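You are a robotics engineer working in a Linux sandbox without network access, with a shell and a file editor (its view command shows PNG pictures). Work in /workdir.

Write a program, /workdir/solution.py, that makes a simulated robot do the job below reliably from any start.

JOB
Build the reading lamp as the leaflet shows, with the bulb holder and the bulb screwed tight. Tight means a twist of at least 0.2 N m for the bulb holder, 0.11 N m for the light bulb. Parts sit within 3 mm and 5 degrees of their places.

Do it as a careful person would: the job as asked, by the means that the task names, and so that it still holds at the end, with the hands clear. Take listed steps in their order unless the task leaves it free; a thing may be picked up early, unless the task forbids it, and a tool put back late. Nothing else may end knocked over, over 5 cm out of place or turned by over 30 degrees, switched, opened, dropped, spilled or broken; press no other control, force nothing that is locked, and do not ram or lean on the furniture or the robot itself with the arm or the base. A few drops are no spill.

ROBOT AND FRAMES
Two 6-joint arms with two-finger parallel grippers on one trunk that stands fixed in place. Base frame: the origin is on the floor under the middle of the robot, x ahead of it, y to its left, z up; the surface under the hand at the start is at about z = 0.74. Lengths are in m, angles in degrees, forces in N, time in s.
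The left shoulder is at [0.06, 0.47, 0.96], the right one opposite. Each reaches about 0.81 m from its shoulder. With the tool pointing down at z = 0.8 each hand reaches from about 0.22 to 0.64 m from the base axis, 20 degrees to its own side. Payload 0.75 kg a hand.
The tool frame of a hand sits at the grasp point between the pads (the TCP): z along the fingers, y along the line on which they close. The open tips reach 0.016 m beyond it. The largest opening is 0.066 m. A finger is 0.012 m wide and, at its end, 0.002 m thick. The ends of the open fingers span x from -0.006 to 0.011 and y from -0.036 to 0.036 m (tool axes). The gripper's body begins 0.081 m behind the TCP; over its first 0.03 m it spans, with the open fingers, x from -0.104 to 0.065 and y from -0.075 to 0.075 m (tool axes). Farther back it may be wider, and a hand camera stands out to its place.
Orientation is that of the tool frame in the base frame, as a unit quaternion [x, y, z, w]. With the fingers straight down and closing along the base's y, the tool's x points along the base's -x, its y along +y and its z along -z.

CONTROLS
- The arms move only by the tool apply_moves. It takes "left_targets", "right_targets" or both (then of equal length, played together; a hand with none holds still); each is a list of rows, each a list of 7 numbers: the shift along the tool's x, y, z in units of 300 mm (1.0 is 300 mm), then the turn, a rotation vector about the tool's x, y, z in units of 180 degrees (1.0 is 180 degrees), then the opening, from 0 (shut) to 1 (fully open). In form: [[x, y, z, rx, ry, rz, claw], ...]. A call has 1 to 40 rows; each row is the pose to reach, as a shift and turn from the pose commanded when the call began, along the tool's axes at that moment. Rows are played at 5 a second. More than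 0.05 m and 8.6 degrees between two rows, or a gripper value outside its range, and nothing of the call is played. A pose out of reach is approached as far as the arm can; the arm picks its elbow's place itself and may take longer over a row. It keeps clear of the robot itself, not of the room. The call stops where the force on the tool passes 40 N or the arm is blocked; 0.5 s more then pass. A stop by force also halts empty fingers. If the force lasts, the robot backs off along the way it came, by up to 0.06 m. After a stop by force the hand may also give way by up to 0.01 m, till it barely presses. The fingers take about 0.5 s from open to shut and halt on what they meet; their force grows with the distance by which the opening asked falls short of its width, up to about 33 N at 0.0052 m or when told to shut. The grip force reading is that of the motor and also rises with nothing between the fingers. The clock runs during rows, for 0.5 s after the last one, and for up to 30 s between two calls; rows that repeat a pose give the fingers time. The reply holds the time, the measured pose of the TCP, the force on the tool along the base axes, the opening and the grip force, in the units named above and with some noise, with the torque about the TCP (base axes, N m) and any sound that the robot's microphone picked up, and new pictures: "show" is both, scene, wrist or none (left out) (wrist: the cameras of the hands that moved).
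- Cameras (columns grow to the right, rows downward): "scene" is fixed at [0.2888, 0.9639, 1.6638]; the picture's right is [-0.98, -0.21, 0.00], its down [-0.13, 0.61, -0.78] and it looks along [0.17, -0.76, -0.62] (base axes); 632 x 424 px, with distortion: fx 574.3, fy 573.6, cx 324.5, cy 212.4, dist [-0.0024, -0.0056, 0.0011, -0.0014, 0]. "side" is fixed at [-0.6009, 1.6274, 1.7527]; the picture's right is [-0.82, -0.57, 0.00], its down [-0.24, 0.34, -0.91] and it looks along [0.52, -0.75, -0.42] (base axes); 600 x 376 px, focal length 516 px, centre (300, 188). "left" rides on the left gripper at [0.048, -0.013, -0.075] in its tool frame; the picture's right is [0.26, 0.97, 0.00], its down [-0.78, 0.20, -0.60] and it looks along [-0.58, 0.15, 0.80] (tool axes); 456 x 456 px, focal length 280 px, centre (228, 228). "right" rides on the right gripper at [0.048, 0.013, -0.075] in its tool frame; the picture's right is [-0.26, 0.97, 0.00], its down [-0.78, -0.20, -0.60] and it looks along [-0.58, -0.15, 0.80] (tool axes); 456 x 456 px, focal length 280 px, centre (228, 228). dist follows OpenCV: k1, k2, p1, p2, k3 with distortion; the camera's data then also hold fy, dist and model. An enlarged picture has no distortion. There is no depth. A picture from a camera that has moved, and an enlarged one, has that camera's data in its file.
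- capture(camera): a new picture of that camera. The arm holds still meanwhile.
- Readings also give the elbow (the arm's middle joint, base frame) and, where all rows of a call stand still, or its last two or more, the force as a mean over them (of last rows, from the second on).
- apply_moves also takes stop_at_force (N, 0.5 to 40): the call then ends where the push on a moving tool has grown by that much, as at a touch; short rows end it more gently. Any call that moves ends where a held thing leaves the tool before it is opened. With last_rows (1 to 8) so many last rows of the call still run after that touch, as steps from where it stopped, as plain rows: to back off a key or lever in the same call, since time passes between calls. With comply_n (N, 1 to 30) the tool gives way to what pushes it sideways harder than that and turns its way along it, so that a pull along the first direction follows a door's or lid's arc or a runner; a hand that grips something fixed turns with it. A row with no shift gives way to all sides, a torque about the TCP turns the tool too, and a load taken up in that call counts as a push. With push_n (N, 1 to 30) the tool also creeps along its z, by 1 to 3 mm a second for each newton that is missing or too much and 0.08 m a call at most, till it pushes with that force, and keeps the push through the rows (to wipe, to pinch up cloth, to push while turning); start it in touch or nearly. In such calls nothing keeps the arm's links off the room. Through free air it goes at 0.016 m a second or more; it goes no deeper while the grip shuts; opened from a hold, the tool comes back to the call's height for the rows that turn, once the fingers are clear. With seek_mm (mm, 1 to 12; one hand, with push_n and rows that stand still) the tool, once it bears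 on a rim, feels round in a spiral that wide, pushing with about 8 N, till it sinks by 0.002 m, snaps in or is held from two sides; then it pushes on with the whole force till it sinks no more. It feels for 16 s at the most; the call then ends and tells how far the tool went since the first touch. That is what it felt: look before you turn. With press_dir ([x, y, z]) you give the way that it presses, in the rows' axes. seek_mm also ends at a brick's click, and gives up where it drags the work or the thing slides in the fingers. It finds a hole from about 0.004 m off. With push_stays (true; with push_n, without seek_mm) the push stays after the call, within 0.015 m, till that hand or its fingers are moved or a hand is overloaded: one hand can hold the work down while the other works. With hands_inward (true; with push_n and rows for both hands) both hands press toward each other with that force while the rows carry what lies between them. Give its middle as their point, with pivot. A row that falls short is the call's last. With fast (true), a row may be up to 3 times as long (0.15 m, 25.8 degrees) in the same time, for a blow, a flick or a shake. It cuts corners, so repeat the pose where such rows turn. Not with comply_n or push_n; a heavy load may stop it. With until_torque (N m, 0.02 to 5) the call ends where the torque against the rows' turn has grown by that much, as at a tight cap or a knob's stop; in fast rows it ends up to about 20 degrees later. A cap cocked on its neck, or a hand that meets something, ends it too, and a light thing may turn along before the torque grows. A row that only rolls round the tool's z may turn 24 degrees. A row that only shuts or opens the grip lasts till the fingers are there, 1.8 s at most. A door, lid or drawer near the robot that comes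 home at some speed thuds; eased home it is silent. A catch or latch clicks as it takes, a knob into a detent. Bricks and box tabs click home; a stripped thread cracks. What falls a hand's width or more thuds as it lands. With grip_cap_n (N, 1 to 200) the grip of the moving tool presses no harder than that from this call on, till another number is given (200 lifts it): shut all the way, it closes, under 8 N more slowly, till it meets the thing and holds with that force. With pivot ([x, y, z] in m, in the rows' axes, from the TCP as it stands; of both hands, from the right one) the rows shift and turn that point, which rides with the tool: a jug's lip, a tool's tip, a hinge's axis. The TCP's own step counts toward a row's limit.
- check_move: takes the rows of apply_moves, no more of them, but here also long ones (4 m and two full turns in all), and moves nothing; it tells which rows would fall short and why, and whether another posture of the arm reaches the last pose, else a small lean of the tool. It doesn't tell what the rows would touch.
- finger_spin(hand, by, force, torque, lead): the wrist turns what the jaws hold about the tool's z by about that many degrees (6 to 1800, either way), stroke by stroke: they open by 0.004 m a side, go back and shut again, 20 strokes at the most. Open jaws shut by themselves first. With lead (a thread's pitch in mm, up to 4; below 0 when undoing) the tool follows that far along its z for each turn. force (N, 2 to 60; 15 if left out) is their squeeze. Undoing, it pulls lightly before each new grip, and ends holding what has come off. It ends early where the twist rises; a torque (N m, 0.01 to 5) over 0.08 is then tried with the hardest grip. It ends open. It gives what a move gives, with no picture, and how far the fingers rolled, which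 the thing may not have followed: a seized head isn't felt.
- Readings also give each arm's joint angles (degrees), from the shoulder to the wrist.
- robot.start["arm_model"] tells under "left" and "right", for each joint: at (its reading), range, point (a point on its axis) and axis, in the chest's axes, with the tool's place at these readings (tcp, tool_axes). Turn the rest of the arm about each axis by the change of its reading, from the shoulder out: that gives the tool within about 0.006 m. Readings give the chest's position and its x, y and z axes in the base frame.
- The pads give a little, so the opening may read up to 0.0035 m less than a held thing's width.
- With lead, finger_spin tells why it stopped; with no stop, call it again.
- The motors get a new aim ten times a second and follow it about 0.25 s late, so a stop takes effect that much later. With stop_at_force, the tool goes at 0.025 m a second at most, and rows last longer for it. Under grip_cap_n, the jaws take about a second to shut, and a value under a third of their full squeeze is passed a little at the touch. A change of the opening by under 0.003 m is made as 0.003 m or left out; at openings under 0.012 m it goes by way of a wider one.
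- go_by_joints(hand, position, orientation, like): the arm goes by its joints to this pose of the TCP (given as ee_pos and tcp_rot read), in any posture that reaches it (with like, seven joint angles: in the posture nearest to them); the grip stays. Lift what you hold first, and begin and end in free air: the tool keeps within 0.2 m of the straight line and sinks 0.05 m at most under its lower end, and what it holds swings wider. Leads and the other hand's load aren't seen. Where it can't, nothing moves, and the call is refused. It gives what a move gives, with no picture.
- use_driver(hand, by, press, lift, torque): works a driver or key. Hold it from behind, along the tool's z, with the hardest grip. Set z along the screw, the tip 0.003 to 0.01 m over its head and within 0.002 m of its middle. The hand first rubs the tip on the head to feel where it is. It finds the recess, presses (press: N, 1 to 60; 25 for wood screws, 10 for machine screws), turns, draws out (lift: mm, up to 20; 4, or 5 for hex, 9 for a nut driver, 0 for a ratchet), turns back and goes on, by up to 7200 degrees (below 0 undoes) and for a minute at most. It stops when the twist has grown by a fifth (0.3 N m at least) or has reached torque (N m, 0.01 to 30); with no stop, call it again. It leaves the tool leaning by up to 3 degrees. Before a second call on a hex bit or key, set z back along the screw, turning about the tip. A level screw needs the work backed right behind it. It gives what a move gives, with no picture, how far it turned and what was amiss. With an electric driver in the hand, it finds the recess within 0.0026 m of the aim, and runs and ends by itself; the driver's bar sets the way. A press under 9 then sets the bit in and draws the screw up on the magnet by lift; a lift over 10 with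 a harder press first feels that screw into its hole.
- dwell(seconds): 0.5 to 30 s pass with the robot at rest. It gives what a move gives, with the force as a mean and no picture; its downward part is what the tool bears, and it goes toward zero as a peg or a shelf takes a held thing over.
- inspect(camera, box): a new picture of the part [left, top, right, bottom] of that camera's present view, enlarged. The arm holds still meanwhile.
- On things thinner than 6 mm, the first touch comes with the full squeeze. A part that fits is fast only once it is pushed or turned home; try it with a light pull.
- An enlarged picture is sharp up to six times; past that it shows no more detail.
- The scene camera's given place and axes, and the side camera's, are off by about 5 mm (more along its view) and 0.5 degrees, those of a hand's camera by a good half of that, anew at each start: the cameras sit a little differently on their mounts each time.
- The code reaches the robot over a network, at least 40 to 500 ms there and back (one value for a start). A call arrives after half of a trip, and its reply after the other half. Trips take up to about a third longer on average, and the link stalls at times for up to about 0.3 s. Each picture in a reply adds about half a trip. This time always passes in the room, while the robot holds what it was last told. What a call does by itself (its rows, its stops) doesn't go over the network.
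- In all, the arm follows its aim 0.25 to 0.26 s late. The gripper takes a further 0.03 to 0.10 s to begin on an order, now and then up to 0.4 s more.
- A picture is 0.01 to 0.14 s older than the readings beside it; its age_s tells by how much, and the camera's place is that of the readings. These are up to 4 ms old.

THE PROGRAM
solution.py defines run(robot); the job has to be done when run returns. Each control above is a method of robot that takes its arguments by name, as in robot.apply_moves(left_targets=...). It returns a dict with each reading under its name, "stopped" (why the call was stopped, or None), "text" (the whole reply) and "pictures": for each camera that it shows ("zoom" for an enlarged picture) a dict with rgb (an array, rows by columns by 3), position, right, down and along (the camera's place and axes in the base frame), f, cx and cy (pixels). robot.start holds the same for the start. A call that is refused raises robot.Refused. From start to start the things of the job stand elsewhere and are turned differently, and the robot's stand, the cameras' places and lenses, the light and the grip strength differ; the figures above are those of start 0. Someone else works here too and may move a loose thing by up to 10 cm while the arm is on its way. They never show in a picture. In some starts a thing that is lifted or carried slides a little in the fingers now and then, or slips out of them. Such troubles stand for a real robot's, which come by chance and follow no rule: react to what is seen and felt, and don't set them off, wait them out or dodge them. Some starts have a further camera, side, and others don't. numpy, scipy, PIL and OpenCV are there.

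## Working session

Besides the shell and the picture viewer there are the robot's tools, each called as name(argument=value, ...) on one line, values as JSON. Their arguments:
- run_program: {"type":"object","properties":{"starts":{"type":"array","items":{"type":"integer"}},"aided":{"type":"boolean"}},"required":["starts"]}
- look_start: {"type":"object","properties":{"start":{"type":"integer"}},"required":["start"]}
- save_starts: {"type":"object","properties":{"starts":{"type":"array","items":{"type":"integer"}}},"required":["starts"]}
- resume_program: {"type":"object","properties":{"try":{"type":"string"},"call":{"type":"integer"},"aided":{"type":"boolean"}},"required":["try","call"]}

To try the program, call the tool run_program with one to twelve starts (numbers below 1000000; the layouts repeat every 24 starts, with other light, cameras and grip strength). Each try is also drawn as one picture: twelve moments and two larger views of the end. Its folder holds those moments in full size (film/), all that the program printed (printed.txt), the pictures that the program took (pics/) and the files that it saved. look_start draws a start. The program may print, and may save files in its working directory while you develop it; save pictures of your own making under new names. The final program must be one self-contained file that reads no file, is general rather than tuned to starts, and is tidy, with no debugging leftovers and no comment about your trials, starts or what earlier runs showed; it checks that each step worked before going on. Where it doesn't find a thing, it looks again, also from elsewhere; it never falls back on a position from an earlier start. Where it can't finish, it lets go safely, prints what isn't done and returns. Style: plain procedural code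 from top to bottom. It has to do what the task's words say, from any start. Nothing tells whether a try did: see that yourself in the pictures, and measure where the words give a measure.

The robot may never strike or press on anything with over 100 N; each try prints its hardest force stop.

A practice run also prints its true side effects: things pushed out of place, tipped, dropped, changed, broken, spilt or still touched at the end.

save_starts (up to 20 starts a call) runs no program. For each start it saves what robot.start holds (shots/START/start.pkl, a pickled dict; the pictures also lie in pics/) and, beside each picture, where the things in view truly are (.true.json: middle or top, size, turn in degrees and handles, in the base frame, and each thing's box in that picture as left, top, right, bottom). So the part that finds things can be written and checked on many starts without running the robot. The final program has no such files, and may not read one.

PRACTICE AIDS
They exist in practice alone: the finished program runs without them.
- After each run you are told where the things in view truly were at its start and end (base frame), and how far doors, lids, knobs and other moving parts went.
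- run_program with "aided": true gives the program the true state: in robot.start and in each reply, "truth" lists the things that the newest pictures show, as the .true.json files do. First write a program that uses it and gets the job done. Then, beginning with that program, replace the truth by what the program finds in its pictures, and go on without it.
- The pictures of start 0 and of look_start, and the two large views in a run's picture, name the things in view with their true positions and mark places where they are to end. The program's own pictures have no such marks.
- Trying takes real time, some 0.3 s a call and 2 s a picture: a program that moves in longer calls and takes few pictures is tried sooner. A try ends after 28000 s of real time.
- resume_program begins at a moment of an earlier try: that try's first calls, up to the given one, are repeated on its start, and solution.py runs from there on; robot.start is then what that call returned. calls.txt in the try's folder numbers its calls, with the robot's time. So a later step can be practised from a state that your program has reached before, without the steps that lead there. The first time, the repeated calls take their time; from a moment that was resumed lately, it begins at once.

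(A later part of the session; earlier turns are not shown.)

```bash
cd /workdir; ls; ls src dev runs; cat src/00_head.py src/10_kin.py src/20_motion.py
```

```text
__pycache__
dev
pics
runs
shots
solution.py
src
start0
dev:
a.png
an2.py
an3.py
an4.py
an5.py
an6.py
b.png
e1.py
e2.py
e3.py
e4.py
e5.py
e6.py
e7.py
e8.py
hooks.py
kin.py
ld.py
lib0.py
mk.sh
mot.py
sheet0.png
sheet1.png
t1.py
tab.py
vz.py

runs:
002_start1
004_start1
005_start1
006_start1
006_start8
007_start1
008_start1
008_start13
008_start8
009_start1
010_start1
010_start13
011_start1

src:
00_head.py
10_kin.py
20_motion.py
30_vision.py
35_search.py
"""Build the reading lamp of the leaflet.

The arms first calibrate themselves by looking at the parts from several postures. The right hand then
slides the foot to where both hands reach it from above. Part by part, a hand finds the part, picks it
up, measures how it lies in the fingers, and sets it on the lamp; holder and bulb are screwed tight.
"""
import math

import cv2
import numpy as np
from scipy.optimize import least_squares
from scipy.spatial import ConvexHull
from scipy.spatial.transform import Rotation

MM = 0.001
UP = np.array([0.0, 0.0, 1.0])
TABLE = 0.74
TRAY = TABLE + 6 * MM
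HANDS = ("left", "right")
FULL_OPEN = 0.066

# Half sections (radius, height in mm) of the round parts, anticlockwise from the underside.
BORE = 5.75
SECTION = {
    "collar": [(BORE, 0), (26, 0), (26, 7.8), (21, 10), (14, 11.5), (BORE, 12)],
    "ball": [(BORE, 0)] + [(22 * math.cos(a), 18 + 22 * math.sin(a)) for a in np.linspace(-0.958, 0.958, 9)] + [(BORE, 36)],
    "ring": [(BORE, 0), (16, 0), (17, 1), (17, 9), (16, 10), (BORE, 10)],
    "drum": [(BORE, 0), (21, 0), (22, 1), (22, 24), (21, 25), (BORE, 25)],
    "cone": [(BORE, 0), (21, 0), (21, 12), (12, 28), (BORE, 28)],
    "dish": [(BORE, 0), (29.5, 0), (29.5, 14), (26.5, 14), (26.5, 4), (BORE, 4)],
    "holder": [(0, 0), (13, 0), (13, 33), (12, 34), (7, 34), (7, 22), (0, 22)],
    "bulb": [(0, 0), (6.5, 0), (6.5, 14), (9, 20), (16, 38), (16, 46), (12, 54), (6, 58), (0, 59)],
    "sleeve": [(22, 0), (25, 0), (25, 96), (22, 96)],
    "shade": [(0, 0), (66, 0), (63, 12), (52, 26), (33, 37), (9, 42), (9, 55), (7, 57), (0, 57)],
    "foot": [(0, 30), (5, 30), (5, 155), (4, 156), (4, 166), (3, 167), (0, 167)],
}
SLAB = (60 * MM, 30 * MM)  # half width and height of the foot's marble slab

# Corners (x, y behind the pad, z in mm) of a finger, in the tool's axes.
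FINGER = [(-6, 0, 16), (6, 0, 16), (-6, 2, 16), (6, 2, 16), (-22, 0, -55), (36, 0, -55), (-22, 16, -55), (36, 16, -55)]

# Materials, and their colours as ranges of log(red/green), log(green/blue) and log(green).
MATERIAL = {"collar": "brass", "ring": "brass", "dish": "brass", "ball": "cherry", "cone": "cherry", "drum": "pale",
            "foot": "pale", "sleeve": "pale", "bulb": "pale", "holder": "black", "shade": "green"}
COLOUR = {"brass": [(0.1, 0.5), (0.6, 2.5), (2.5, 6)], "cherry": [(0.45, 1.3), (0.1, 1.2), (1.5, 5)],
          "pale": [(-0.02, 0.2), (0.05, 0.5), (3.9, 6)], "black": [(-0.2, 0.3), (-0.2, 0.3), (0, 3.5)],
          "green": [(-1.2, -0.25), (0.1, 0.8), (2, 5)]}
WORK_AREA = np.array([[0.17, -0.66], [0.8, 0.5]])

state = {}


# ---------------------------------------------------------------- kinematics

def unit(v):
    return np.asarray(v, float) / np.linalg.norm(v)


def turned(rotvec):
    return cv2.Rodrigues(np.asarray(rotvec, float))[0]


def turn_of(R):
    return Rotation.from_matrix(R).as_rotvec()


def attitude(azimuth, tilt, roll=0.0):
    """Tool axes with the fingers leaning from straight down toward an azimuth (degrees)."""
    return Rotation.from_euler("ZYZ", [azimuth, 180 - tilt, roll], degrees=True).as_matrix()


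def load_arm(start, hand):
    model, real = start["arm_model"][hand], [0, 1, 3, 4, 5, 6]
    chest = np.array(start["chest position"])
    tcp = np.array(model["tcp"]) + chest
    axes = Rotation.from_matrix(np.array(model["tool_axes"]).T).as_matrix()
    camera = start["pictures"][hand]
    return {
        "real": real, "at": np.radians(model["at"])[real], "range": np.radians(model["range"])[real],
        "axis": [unit(model["axis"][j]) for j in real], "point": np.array(model["point"])[real] + chest,
        "tcp": tcp, "axes": axes,
        "camera_at": axes.T @ (camera["position"] - tcp), "camera_axes": axes.T @ camera_axes(camera),
        "lens": (camera["rgb"].shape[0], camera["f"]), "balance": np.ones(3, np.float32),
        "errors": np.zeros(12), "opening": 1.0, "command": None,
    }


def camera_axes(picture):
    return Rotation.from_matrix(np.array([picture["right"], picture["down"], picture["along"]]).T).as_matrix()


def chain(hand, q):
    """Tool position and axes, joint axes and joint points at the joint angles q."""
    arm = state[hand]
    R, shift, axes, points = np.eye(3), np.zeros(3), [], []
    for axis, point, angle in zip(arm["axis"], arm["point"], q - arm["at"]):
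        axes.append(R @ axis)
        points.append(R @ point + shift)
        R = R @ turned(axis * angle)
        shift = points[-1] - R @ point
    return R @ arm["tcp"] + shift, R @ arm["axes"], np.array(axes), np.array(points)


def solve_joints(hand, p, R, q):
    """Joint angles near q that put the tool at p, R."""
    q = np.array(q, float)
    for _ in range(80):
        at, axes_now, axes, points = chain(hand, q)
        miss = np.r_[p - at, turn_of(R @ axes_now.T)]
        if np.abs(miss).max() < 1e-6:
            break
        J = np.vstack([np.cross(axes, at - points).T, axes.T])
        step = np.linalg.solve(J.T @ J + 1e-6 * np.eye(6), J.T @ miss)
        q += step * min(1.0, 0.3 / np.abs(step).max())
    return q


def true_tool(hand, q, errors=None):
    """Where the tool really is when the joints read q."""
    errors = state[hand]["errors"] if errors is None else errors
    return chain(hand, q + errors[:6])[:2]


def true_camera(hand, q, errors=None):
    arm = state[hand]
    errors = arm["errors"] if errors is None else errors
    p, R = true_tool(hand, q, errors)
    return p + R @ (arm["camera_at"] + errors[6:9]), R @ turned(errors[9:12]) @ arm["camera_axes"]


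# ---------------------------------------------------------------- moving

class Trouble(Exception):
    """A step that cannot be finished."""


# Half width of each joint's friction band; the shoulder's grows with its load.
FRICTION = np.radians([0.17, 1.2, 0.42, 0.15, 0.22, 0.2])


def call(name, **arguments):
    reply = getattr(state["robot"], name)(**arguments)
    state["reading"].update({key: value for key, value in reply.items() if key != "pictures"})
    return reply


def joints(hand):
    """The joint angles as read, refined by the finer reading of the tool's pose."""
    reading = state["reading"]
    coarse = np.radians(reading[hand + "_joint angles"])[state[hand]["real"]]
    R = Rotation.from_quat(reading[hand + "_tcp_rot"]).as_matrix()
    return solve_joints(hand, np.array(reading[hand + "_ee_pos"]), R, coarse)


def tool(hand):
    return true_tool(hand, joints(hand))


def opening(hand):
    return state["reading"][hand + "_gripper_width"]


def bearing(hand, p):
    """The azimuth of p as seen from the hand's shoulder."""
    away = np.asarray(p) - state[hand]["point"][1]
    return math.degrees(math.atan2(away[1], away[0]))


def posture(hand, p, R):
    """Joint readings that put the tool at p, R with the elbow up, or None if that is out of easy reach."""
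    arm = state[hand]
    wrist = p - 0.2 * R[:, 2]
    if np.linalg.norm(wrist - arm["point"][1]) > 0.594:
        return None
    for pitch in (70, -30):
        q = np.radians([bearing(hand, wrist) * arm["axis"][0][2], 20, 85, 0, pitch, 0])
        _, R0, axes, _ = chain(hand, q)
        q[5] = turn_of(R @ R0.T) @ axes[5]
        q = solve_joints(hand, p, R, q) - arm["errors"][:6]
        q = (q + np.pi) % (2 * np.pi) - np.pi
        inside = (q > arm["range"][:, 0] + 0.07).all() and (q < arm["range"][:, 1] - 0.07).all()
        if inside and abs(q[3]) < np.radians(100) and np.linalg.norm(true_tool(hand, q)[0] - p) < MM:
            return q
    return None


def sag_and_friction(hand, q):
    """What to add to the command against gravity, and against friction in the way of motion."""
    p, R, axes, points = chain(hand, q)
    weights = [((points[1] + points[2]) / 2, 7.8), ((points[2] + points[4]) / 2, 7.8), (p - 0.13 * R[:, 2], 8.8)]
    shoulder, elbow = (sum(np.cross(at - points[j], -weight * UP) @ axes[j] for at, weight in weights[j - 1:]) for j in (1, 2))
    return -np.radians([0, 0.19 * shoulder, 0.09 * elbow, 0, 0, 0]), FRICTION * [1, 0.45 + 0.07 * abs(shoulder), 1, 1, 1, 1]


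def play(hand, commands, **options):
    """Send joint commands as rows, and keep track of the commanded pose."""
    arm = state[hand]
    for first in range(0, len(commands), 36):
        p0, R0 = arm["command"]
        poses = [chain(hand, q)[:2] for q in commands[first:first + 36]]
        rows = [np.r_[R0.T @ (p - p0) / 0.3, turn_of(R0.T @ R) / np.pi, arm["opening"]].tolist() for p, R in poses]
        reply = call("apply_moves", **{hand + "_targets": rows}, **options)
        arm["command"] = poses[-1]
        if reply["stopped"]:
            guess_command(hand)
            return False
    return True


def guess_command(hand):
    """After the robot has moved a hand by its own rules, take the command to be where the hand rests."""
    q = joints(hand)
    state[hand]["command"] = chain(hand, q + sag_and_friction(hand, q)[0])[:2]


def jump(hand, p, R):
    """Go through free air by the joints; this also makes the commanded pose known exactly."""
    q = posture(hand, np.asarray(p, float), R)
    if q is None:
        raise Trouble(f"the {hand} hand cannot reach {np.round(p, 3)}")
    at, axes = chain(hand, q + sag_and_friction(hand, q)[0])[:2]
    reply = call("go_by_joints", hand=hand, position=at.tolist(), orientation=Rotation.from_matrix(axes).as_quat().tolist(),
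                 like=np.insert(np.degrees(q), 2, 0).tolist())
    state[hand]["command"] = at, axes
    if reply["stopped"]:
        guess_command(hand)
        raise Trouble(f"the {hand} arm was stopped: {reply['stopped']}")


def glide(hand, p, R=None, step=0.012, **options):
    """Go along a straight line, leading each moving joint by its friction and easing off at the end."""
    errors = state[hand]["errors"][:6]
    path = [joints(hand)]
    p0, R0 = true_tool(hand, path[0])
    turn = np.zeros(3) if R is None else turn_of(R @ R0.T)
    count = math.ceil(1.57 * max(np.linalg.norm(p - p0) / step, np.degrees(np.linalg.norm(turn)) / 4.5)) + 1
    for share in 0.5 - 0.5 * np.cos(np.pi * np.arange(1, count + 1) / count):
        path.append(solve_joints(hand, p0 + (p - p0) * share, turned(turn * share) @ R0, path[-1] + errors) - errors)
    commands = []
    for i in range(1, count + 1):
        sag, friction = sag_and_friction(hand, path[i])
        way = np.clip((path[min(count, i + 2)] - path[max(0, i - 3)]) / np.radians(0.06), -1, 1)
        commands.append(path[i] + sag + friction * way)
    return play(hand, commands + commands[-1:] * 2 + [path[-1] + sag], **options)


def settle(hand, p, R, across=0.5 * MM, along=1.2 * MM, tries=6):
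    """Glide to p, R until the hand is there within the given distances, sideways and in height."""
    for _ in range(tries):
        glide(hand, p, R)
        miss = tool(hand)[0] - p
        if math.hypot(miss[0], miss[1]) < across and abs(miss[2]) < along:
            return True
    return False


def set_opening(hand, width, **options):
    arm = state[hand]
    arm["opening"] = float(np.clip(width / FULL_OPEN, 0, 1))
    call("apply_moves", **{hand + "_targets": [[0, 0, 0, 0, 0, 0, arm["opening"]]] * 3}, **options)
```

```bash
cd /workdir; cat src/30_vision.py src/35_search.py; cat dev/mk.sh dev/hooks.py dev/e8.py dev/vz.py dev/ld.py
```

```text
# ---------------------------------------------------------------- outlines in pictures

def make_view(hand, picture, reading):
    """A hand camera's picture together with the joint angles and the opening at which it was taken."""
    arm = state[hand]
    R = camera_axes(picture) @ arm["camera_axes"].T
    guess = np.radians(reading[hand + "_joint angles"])[arm["real"]]
    view = {"hand": hand, "q": solve_joints(hand, picture["position"] - R @ arm["camera_at"], R, guess),
            "opening": reading[hand + "_gripper_width"], "f": picture["f"],
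            "centre": np.array([picture["cx"], picture["cy"]]) - 0.5,
            "image": cv2.GaussianBlur(np.asarray(picture["rgb"], np.float32), (0, 0), 0.8)}
    return placed_view(view)


def placed_view(view):
    view["eye"], view["axes"] = true_camera(view["hand"], view["q"])
    view["hands"] = [(*true_tool(view["hand"], view["q"]), view["opening"])]
    return view


def project(view, points):
    local = (points - view["eye"]) @ view["axes"]
    return view["centre"] + view["f"] * local[..., :2] / np.maximum(local[..., 2:], 1e-3)


def sample(image, pixels):
    flat = pixels.reshape(-1, pixels.shape[-2], 2).astype(np.float32)
    values = cv2.remap(image, flat[..., 0], flat[..., 1], cv2.INTER_LINEAR, borderMode=cv2.BORDER_REPLICATE)
    return values.reshape(pixels.shape[:-1] + image.shape[2:])


def in_frame(view, pixels, margin=3):
    rows, columns = view["image"].shape[:2]
    return (pixels > margin).all(-1) & (pixels < [columns - 1 - margin, rows - 1 - margin]).all(-1)


def thing(kind, p, R=None):
    """A part with the middle of its underside at p."""
    return {"kind": kind, "p": np.array(p, float), "R": np.eye(3) if R is None else R}


def section(kind):
    return np.array(SECTION[kind], float) * MM


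def radius(kind):
    return SLAB[0] * math.sqrt(2) if kind == "foot" else section(kind)[:, 0].max()


def height(kind):
    return section(kind)[:, 1].max()


def round_outline(kind, eye, spacing):
    """Points and tangents (in the part's axes) of the silhouette and the sharp rims seen from the eye."""
    corners = section(kind)
    sides = np.roll(corners, -1, 0) - corners
    normals = np.c_[sides[:, 1], -sides[:, 0]] / np.linalg.norm(sides, axis=1)[:, None]
    away, bearing = math.hypot(eye[0], eye[1]) + 1e-9, math.atan2(eye[1], eye[0])
    points, tangents = [], []
    for i, (r, z) in enumerate(corners):
        before, after = normals[i - 1], normals[i]
        if r > 0:
            angle = np.linspace(0, 2 * np.pi, max(16, int(2 * np.pi * r / spacing)), endpoint=False)
            faces = [n[0] * (away * np.cos(angle) - r) + n[1] * (eye[2] - z) > 0 for n in (before, after)]
            convex = before[0] * after[1] - before[1] * after[0] > 0
            seen = ((faces[0] != faces[1]) & convex) | (faces[0] & faces[1] & (before @ after < 0.75))
            c, s = np.cos(angle[seen] + bearing), np.sin(angle[seen] + bearing)
            points.append(np.c_[r * c, r * s, np.full(len(c), z)])
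            tangents.append(np.c_[-s, c, 0 * c])
        grazing = (r * after[0] - after[1] * (eye[2] - z)) / (after[0] * away) if after[0] > 0.05 else 2
        if abs(grazing) < 1:
            count = int(np.linalg.norm(sides[i]) / spacing + 0.7)
            line = corners[i] + (np.arange(count)[:, None] + 0.5) / max(count, 1) * sides[i]
            for angle in (bearing + math.acos(grazing), bearing - math.acos(grazing)):
                c, s = math.cos(angle), math.sin(angle)
                points.append(np.c_[line[:, 0] * c, line[:, 0] * s, line[:, 1]])
                tangents.append(np.tile(unit([sides[i][0] * c, sides[i][0] * s, sides[i][1]]), (count, 1)))
    return np.vstack(points), np.vstack(tangents)


def slab_outline(eye, spacing):
    half, top = SLAB
    run = np.arange(-half + spacing, half - spacing / 2, 2 * spacing)[:, None]
    points, tangents = [], []
    for out in np.array([[1, 0, 0], [0, 1, 0], [-1, 0, 0], [0, -1, 0]], float):
        along = np.cross(UP, out)
        for z in (top, 0) if eye @ out > half else (top,):
            points.append(out * half + UP * z + run * along)
            tangents.append(np.tile(along, (len(run), 1)))
    return np.vstack(points), np.vstack(tangents)


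def hidden_by_part(part, points, eye):
    """Which of the points the part hides from the eye."""
    kind = part["kind"]
    if kind not in state["solids"]:
        solid = np.zeros((900, 460), np.uint8)
        cv2.fillPoly(solid, [np.round(section(kind) / MM * 5 * 16).astype(np.int32) + [0, 16 * 5]], 1, shift=4)
        state["solids"][kind] = cv2.erode(solid, np.ones((3, 3), np.uint8)) > 0
    start = (points - part["p"]) @ part["R"]
    ray = (eye - points) @ part["R"]
    ray /= np.linalg.norm(ray, axis=1)[:, None]
    wide = section(kind)[:, 0].max()
    flat = np.maximum((ray[:, :2] ** 2).sum(1), 1e-6)
    nearest = -(start[:, :2] * ray[:, :2]).sum(1) / flat
    half = wide / np.sqrt(flat)
    near, far = np.maximum(nearest - half, 0.8 * MM), np.clip(nearest + half, 0.8 * MM, 0.4)
    steps = near[:, None] + np.maximum(far - near, 0)[:, None] * np.linspace(0, 1, 60)
    local = start[:, None] + steps[..., None] * ray[:, None]
    row = np.clip(local[..., 2] / MM * 5 + 5.5, 0, 899).astype(int)
    column = np.clip(np.hypot(local[..., 0], local[..., 1]) / MM * 5 + 0.5, 0, 459).astype(int)
    return state["solids"][kind][row, column].any(1)


def finger_corners(side, opening, grow=0.0):
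    corners = np.array(FINGER, float) * MM
    corners += grow * np.sign(corners - corners[:4].mean(0) + [0, 0, 1 * MM])
    return (corners + [0, opening / 2, 0]) * [1, side, 1]


def hidden_by_fingers(view, points):
    hidden = np.zeros(len(points), bool)
    for p, R, opening in view["hands"]:
        eye, local = (view["eye"] - p) @ R, (points - p) @ R
        for side in (1, -1):
            planes = ConvexHull(finger_corners(side, opening, 1.2 * MM)).equations
            a = planes[:, :3] @ eye + planes[:, 3]
            b = local @ planes[:, :3].T + planes[:, 3]
            cross = a / np.where(np.abs(a - b) < 1e-12, 1e-12, a - b)
            enter = np.where(b < a, cross, 0).max(1, initial=0)
            leave = np.where(b > a, cross, 1).min(1, initial=1)
            hidden |= enter < leave
    return hidden


def outline(parts, view, others=(), spacing=None):
    """The visible outline of the parts: points in the base frame, their pixels and the normals there."""
    points, tangents = [], []
    for part in parts:
        eye = (view["eye"] - part["p"]) @ part["R"]
        gap = spacing or max(0.6 * MM, radius(part["kind"]) / 25, 2 * np.linalg.norm(eye) / view["f"])
        pieces = [round_outline(part["kind"], eye, gap if part["kind"] != "foot" else gap / 2)]
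        if part["kind"] == "foot":
            pieces.append(slab_outline(eye, gap))
        for local, along in pieces:
            points.append(part["p"] + local @ part["R"].T)
            tangents.append(along @ part["R"].T)
    points, tangents = np.vstack(points), np.vstack(tangents)
    for part in list(parts) + list(others):
        keep = ~hidden_by_part(part, points, view["eye"])
        points, tangents = points[keep], tangents[keep]
    pixels = project(view, points)
    along = project(view, points + 1e-4 * tangents) - pixels
    normals = along[:, ::-1] * [1, -1] / (np.linalg.norm(along, axis=1)[:, None] + 1e-12)
    visible = in_frame(view, pixels) & ~hidden_by_fingers(view, points)
    return points, pixels, normals, visible


def find_edges(view, pixels, normals, reach):
    """For each outline point, how far along its normal the best edge lies, and how clear it is (0 to 1)."""
    step = max(0.5, reach / 16)
    offsets = np.arange(-round(reach / step) - 2, round(reach / step) + 3) * step
    line = pixels[:, None] + offsets[None, :, None] * normals[:, None]
    across = normals[:, None, ::-1] * [1, -1]
    colours = sum(sample(view["image"], line + k * across) for k in (-1.2, 0, 1.2)) / 3
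    slope = (colours[:, 2:] - colours[:, :-2]) / (2 * step) / (colours.mean(1, keepdims=True) + 25)
    strength = np.linalg.norm(slope, axis=2)
    middle, offsets = strength[:, 1:-1], offsets[2:-2]
    peak = (middle >= strength[:, :-2]) & (middle > strength[:, 2:])
    clear = middle ** 2 / (middle ** 2 + 0.04 ** 2)
    best = (peak * clear * middle ** 0.25 * np.exp(-(offsets / reach) ** 2)).argmax(1)
    rows = np.arange(len(pixels))
    a, b, c = (strength[rows, best + k] for k in (0, 1, 2))
    fine = np.clip((a - c) / np.minimum(2 * (a - 2 * b + c), -1e-9), -0.5, 0.5)
    return offsets[best] + fine * step, clear[rows, best] * peak[rows, best]


def moved(part, pivot, shift, rotvec):
    R = turned(rotvec)
    return thing(part["kind"], pivot + shift + R @ (part["p"] - pivot), R @ part["R"])


def middle_of(part):
    return part["p"] + part["R"][:, 2] * height(part["kind"]) / 2


def fit_outline(parts, views, spread, reaches, others=()):
    """Shift and turn the parts as one body till their outline lies on the edges in the views.

    spread: how far the body may be off (3 shifts, 3 turns); reaches: how far edges are sought (m), pass
    by pass. Gives the moved parts and the share of the outline that found an edge.
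    """
    pivot, total, share = middle_of(parts[0]), np.zeros(6), 0.0
    for reach in reaches:
        J, miss, clear, scale = [], [], [], []
        for view in views:
            points, pixels, normals, visible = outline(parts, view, others)
            if visible.sum() < 8:
                continue
            points, pixels, normals = points[visible], pixels[visible], normals[visible]
            per_m = view["f"] / np.median((points - view["eye"]) @ view["axes"][:, 2])
            span = max(reach * per_m, 1.5)
            offset, weight = find_edges(view, pixels, normals, span)
            pull = np.stack([((project(view, points + 1e-5 * e) - pixels) * normals).sum(1) for e in np.eye(3)], 1) / 1e-5
            J.append(np.c_[pull, np.cross(points - pivot, pull)])
            miss.append(offset)
            clear.append(weight)
            scale.append(np.full(len(offset), max(span / 4, 0.5)))
        if not J:
            return parts, 0.0
        J, miss, clear, scale = np.vstack(J), np.concatenate(miss), np.concatenate(clear), np.concatenate(scale)
        step = np.zeros(6)
        for soft in (4, 2, 1, 1, 1):
            w = clear / (1 + ((miss - J @ step) / (soft * scale)) ** 2) ** 2 / (2 * scale) ** 2
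            step = np.linalg.solve((J.T * w) @ J + np.diag(1 / np.square(spread)), (J.T * w) @ miss - total / np.square(spread))
        share = float(np.mean(clear * (np.abs(miss - J @ step) < 1.6 * scale)))
        parts = [moved(part, pivot, step[:3], step[3:]) for part in parts]
        pivot, total = pivot + step[:3], total + step
    return parts, share


# ---------------------------------------------------------------- taking pictures and searching them

def look(hand):
    reply = call("capture", camera=hand)
    return make_view(hand, reply["pictures"][hand], state["reading"])


def look_closely(hand, points):
    """An enlarged picture that takes in the points."""
    size, f = state[hand]["lens"]
    eye, axes = true_camera(hand, joints(hand))
    pixels = project({"eye": eye, "axes": axes, "f": f, "centre": np.full(2, size / 2)}, np.asarray(points))
    low, high = np.clip(pixels.min(0), 0, size), np.clip(pixels.max(0), 0, size)
    half = np.clip((high - low).max() / 2 + 4, size / 10, size / 2)
    middle = np.clip((low + high) / 2, half, size - half)
    reply = call("inspect", camera=hand, box=[int(round(x)) for x in np.r_[middle - half, middle + half]])
    return make_view(hand, reply["pictures"]["zoom"], state["reading"])


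def around(part, margin):
    """Points on a cylinder that encloses the part with a margin."""
    r, angle = radius(part["kind"]) + margin, np.linspace(0, 2 * np.pi, 12, endpoint=False)
    local = [[r * math.cos(a), r * math.sin(a), z] for a in angle for z in (-margin / 2, height(part["kind"]) + margin / 2)]
    return part["p"] + np.array(local) @ part["R"].T


def edge_field(view, shrink):
    """Strength and doubled direction of the edges, and the colours, in the picture shrunk by a factor."""
    cache = view.setdefault("fields", {})
    if shrink not in cache:
        image = cv2.GaussianBlur(view["image"], (0, 0), 0.5 * shrink)
        level = cv2.GaussianBlur(image, (0, 0), 2 * shrink) + 25
        gx, gy = (cv2.Sobel(image, cv2.CV_32F, *way) * (shrink / 8) / level for way in ((1, 0), (0, 1)))
        power = (gx * gx + gy * gy).sum(2) + 0.05 ** 2
        field = np.dstack([(gx * gx - gy * gy).sum(2) / power, 2 * (gx * gy).sum(2) / power])
        cache[shrink] = cv2.GaussianBlur(field, (0, 0), 0.6 * shrink)
    return cache[shrink]


def colour_field(view, kind):
    """How well each pixel's colour suits the part's material (0 to 1)."""
    cache = view.setdefault("fields", {})
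    material = MATERIAL[kind]
    if material not in cache:
        image = view["image"] * state[view["hand"]]["balance"]
        r, g, b = np.log(image + 3).transpose(2, 0, 1)
        suits = np.ones_like(r)
        for value, (low, high), soft in zip((r - g, g - b, g), COLOUR[material], (0.04, 0.07, 0.2)):
            suits /= 1 + (np.maximum(np.maximum(low - value, value - high), 0) / soft) ** 2
        cache[material] = suits
    return cache[material]


def match(view, part, shifts, others=()):
    """How well the part, moved by each of the shifts, matches the picture's edges and colours."""
    depth = (middle_of(part) - view["eye"]) @ view["axes"][:, 2]
    size = min(radius(part["kind"]), 45 * MM)
    points, _, normals, visible = outline([part], view, others, spacing=radius(part["kind"]) / 7)
    if visible.sum() < 0.5 * len(points) or depth < 0.04:
        return np.zeros(len(shifts))
    points, normals = points[visible], normals[visible]
    field = edge_field(view, max(1, round(size * view["f"] / depth / 13)))
    doubled = np.c_[normals[:, 0] ** 2 - normals[:, 1] ** 2, 2 * normals[:, 0] * normals[:, 1]]
    pixels = project(view, points + shifts[:, None])
    edges = ((sample(field, pixels) * doubled).sum(2) * in_frame(view, pixels)).mean(1)
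    hull = ConvexHull(pixels[len(shifts) // 2]).vertices
    rim = pixels[:, hull if part["kind"] != "foot" else np.flatnonzero(points[:, 2] < part["p"][2] + SLAB[1] + MM)]
    centre = (rim.min(1, keepdims=True) + rim.max(1, keepdims=True)) / 2
    inside = np.concatenate([centre + (rim - centre) * share for share in (0.5, 0.8)], 1)
    return np.maximum(edges, 0) * (0.15 + 0.85 * sample(colour_field(view, part["kind"]), inside).mean(1))


def search(view, kind, centre, within, z, others=(), count=3):
    """The best places for an upright part within a distance of the centre: a list of (score, part)."""
    found, tile = [], 0.05
    tiles = np.arange(-math.ceil(within / tile - 0.5), math.ceil(within / tile - 0.5) + 1) * tile
    for dx in tiles:
        for dy in tiles:
            p = np.array([centre[0] + dx, centre[1] + dy, z])
            if math.hypot(dx, dy) > within + tile * 0.71 or not (WORK_AREA[0] < p[:2]).all() or not (p[:2] < WORK_AREA[1]).all():
                continue
            depth = (p - view["eye"]) @ view["axes"][:, 2]
            if depth < 0.05 or not in_frame(view, project(view, p), -20):
                continue
            pitch = max(min(radius(kind), 45 * MM) / 12, depth / view["f"])
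            half = min(tile / 2, within)
            line = np.linspace(-half, half, 2 * math.ceil(half / pitch) + 1)
            shifts = np.stack(np.meshgrid(line, line, [0.0]), -1).reshape(-1, 3)
            for yaw in np.radians(np.arange(0, 90, 6)) if kind == "foot" else [0.0]:
                scores = match(view, thing(kind, p, turned(UP * yaw)), shifts, others)
                found.append((float(scores.max()), thing(kind, p + shifts[scores.argmax()], turned(UP * yaw))))
    best = []
    for score, part in sorted(found, key=lambda entry: -entry[0]):
        if len(best) < count and score > 0 and all(np.linalg.norm(part["p"] - other["p"]) > radius(kind) for _, other in best):
            best.append((score, part))
    return best
#!/bin/bash
# mk.sh exp.py : library + hooks + experiment
cd /workdir; cat src/[0-8]*.py dev/hooks.py dev/$1 > solution.py; python3 -m py_compile solution.py

# ======== development hooks (not part of the final program)
import pickle,time,traceback
np.set_printoptions(precision=4,suppress=True,linewidth=200)
LOG=[]
_call=call
def _rec(name,r,args):
    rec={k:v for k,v in state['reading'].items() if k not in('arm_model','pictures')}
    rec['tag']=name; rec['n']=len(LOG); rec['args']={k:v for k,v in args.items() if 'targets' not in k}
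    rec['errors']={h:state[h]['errors'].copy() for h in HANDS if h in state}
    rec['pictures']={c:{k:(cv2.imencode('.png',np.ascontiguousarray(v))[1] if k=='rgb' else v) for k,v in p.items()} for c,p in r.get('pictures',{}).items()}
    LOG.append(rec)
def call(name,**a):
    r=_call(name,**a); _rec(name,r,a)
    if r['stopped']: print('   [stopped]',len(LOG)-1,name,r['stopped'])
    return r
def dump(): pickle.dump(LOG,open('log.pkl','wb'))
TN={'brass collar':'collar','cherry ball':'ball','brass ring':'ring','marble drum':'drum','cherry cone':'cone','brass dish':'dish','bulb holder':'holder','light bulb':'bulb','opal sleeve':'sleeve','lamp shade':'shade','lamp foot':'foot'}
def truth(kind): return [t for t in state['reading'].get('truth',[]) if TN.get(t['name'])==kind]
def show(h,tag=''):
    S=state['reading']; print('  ',tag,'#',len(LOG)-1,'t',S['t'],h,'p',np.round(tool(h)[0],4),'F',S[h+'_wrist_force'],'M',S[h+'_moment'],'w',S[h+'_gripper_width'],'g',S[h+'_grip_force'],'q',S[h+'_joint angles'])
def dev_begin(robot):
    state.update(robot=robot,reading={k:v for k,v in robot.start.items() if k!='pictures'},solids={})
    for h in HANDS: state[h]=load_arm(robot.start,h)
    _rec('start',robot.start,{}); LOG[0]['start']={k:v for k,v in robot.start.items()}
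def aim(hand,target,distance,R,row=0.30):
    arm=state[hand]; size,f=arm['lens']
    ray=R@arm['camera_axes']@unit([0,(row-.5)*size/f,1])
    return target-distance*ray-R@arm['camera_at']
SURVEY=[(0,0,0,.36),(0,0,0,.26),(0,0,75,.28),(0,0,150,.28),(0,35,160,.27),(50,30,100,.27),(0,0,-75,.28),(-50,30,-100,.27),(0,0,-150,.28),(0,25,0,.30)]
def run(robot):
    dev_begin(robot)
    try:
        for h,sg in(('left',1),('right',-1)): jump(h,[.30,.36*sg,1.05],attitude(bearing(h,[.30,.36*sg,1.05]),0))
        for h,sg,c in(('left',1,[.56,.235,.76]),('right',-1,[.54,-.36,.78])):
            c=np.array(c)
            for daz,tilt,roll,d in SURVEY:
                R=attitude(bearing(h,c)+daz,tilt,roll); p=aim(h,c,d,R); q=posture(h,p,R)
                print(h,daz,tilt,roll,p,None if q is None else np.degrees(q).round())
                if q is None: continue
                jump(h,p,R); look(h)
            c=np.array([.555,-.07,.80])
            for daz,tilt,roll,d in [(0,10,0,.33),(0,35,120,.33)]:
                R=attitude(bearing(h,c)+daz,tilt,roll); p=aim(h,c,d,R); q=posture(h,p,R)
                print(h,daz,tilt,roll,p,None if q is None else np.degrees(q).round())
                if q is None: continue
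                jump(h,p,R); look(h)
            jump(h,[.30,.36*sg,1.05],attitude(bearing(h,[.30,.36*sg,1.05]),0))
    finally: dump()
import sys,glob,pickle,cv2,numpy as np
from ld import load,pic,sheet
G=globals()
for f in sorted(glob.glob('/workdir/src/[0-8]*.py')): exec(compile(open(f).read(),f,'exec'),G)
NAMES={'brass collar':'collar','cherry ball':'ball','brass ring':'ring','marble drum':'drum','cherry cone':'cone','brass dish':'dish','bulb holder':'holder','light bulb':'bulb','opal sleeve':'sleeve','lamp shade':'shade','lamp foot':'foot'}
def setup(s):
    st=pickle.load(open(f'/workdir/shots/{s%24}/start.pkl','rb')) if isinstance(s,int) else s
    state['solids']={}
    for h in HANDS: state[h]=load_arm(st,h)
    return st
def truths(T):
    out=[]
    for t in T:
        if t['name'] in NAMES:
            out.append(thing(NAMES[t['name']],t['centre'][:2]+[t['foot_top_z'][0]],turned([0,0,np.radians(t['yaw'])]) if t['name']=='lamp foot' else None))
    return out
def draw(view,parts,others=(),scale=1,col=(255,0,255),gain=1.3,im=None):
    if im is None: im=cv2.resize(np.clip(view['image']*gain,0,255).astype(np.uint8),None,fx=scale,fy=scale,interpolation=cv2.INTER_CUBIC)
    if parts:
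        P,U,N,vis=outline(parts,view,others)
        for u,v in zip(U,vis):
            if np.abs(u).max()<5000: cv2.circle(im,tuple(int(x) for x in ((u+.5)*scale-.5)*16),10 if v else 6,col if v else (0,255,255),-1,cv2.LINE_AA,4)
    return im
import pickle,cv2,numpy as np
np.set_printoptions(precision=4,suppress=True,linewidth=200)
def load(run):
    L=pickle.load(open(f'/workdir/runs/{run}/log.pkl','rb'))
    return L
def pic(rec,c=None):
    p=dict(rec['pictures'][c or list(rec['pictures'])[0]]); p['rgb']=cv2.imdecode(p['rgb'],1); return p
def proj(c,P):
    d=np.array(P)-c['position']; z=d@c['along']
    return np.stack([c['cx']+c['f']*(d@c['right'])/z,c['cy']+c['f']*(d@c['down'])/z],-1)
def sheet(ims,name,cols=3,size=None):
    size=size or (max(i.shape[1] for i in ims),max(i.shape[0] for i in ims))
    out=[]
    for i in ims:
        s=min(size[0]/i.shape[1],size[1]/i.shape[0]); j=cv2.resize(i,None,fx=s,fy=s,interpolation=cv2.INTER_AREA if s<1 else cv2.INTER_CUBIC) if s!=1 else i
        o=np.zeros((size[1],size[0],3),np.uint8); o[:j.shape[0],:j.shape[1]]=j[:size[1],:size[0]]; out.append(o)
    while len(out)%cols: out.append(out[0]*0)
    cv2.imwrite(name,np.vstack([np.hstack(out[k:k+cols]) for k in range(0,len(out),cols)])[...,::-1])
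```

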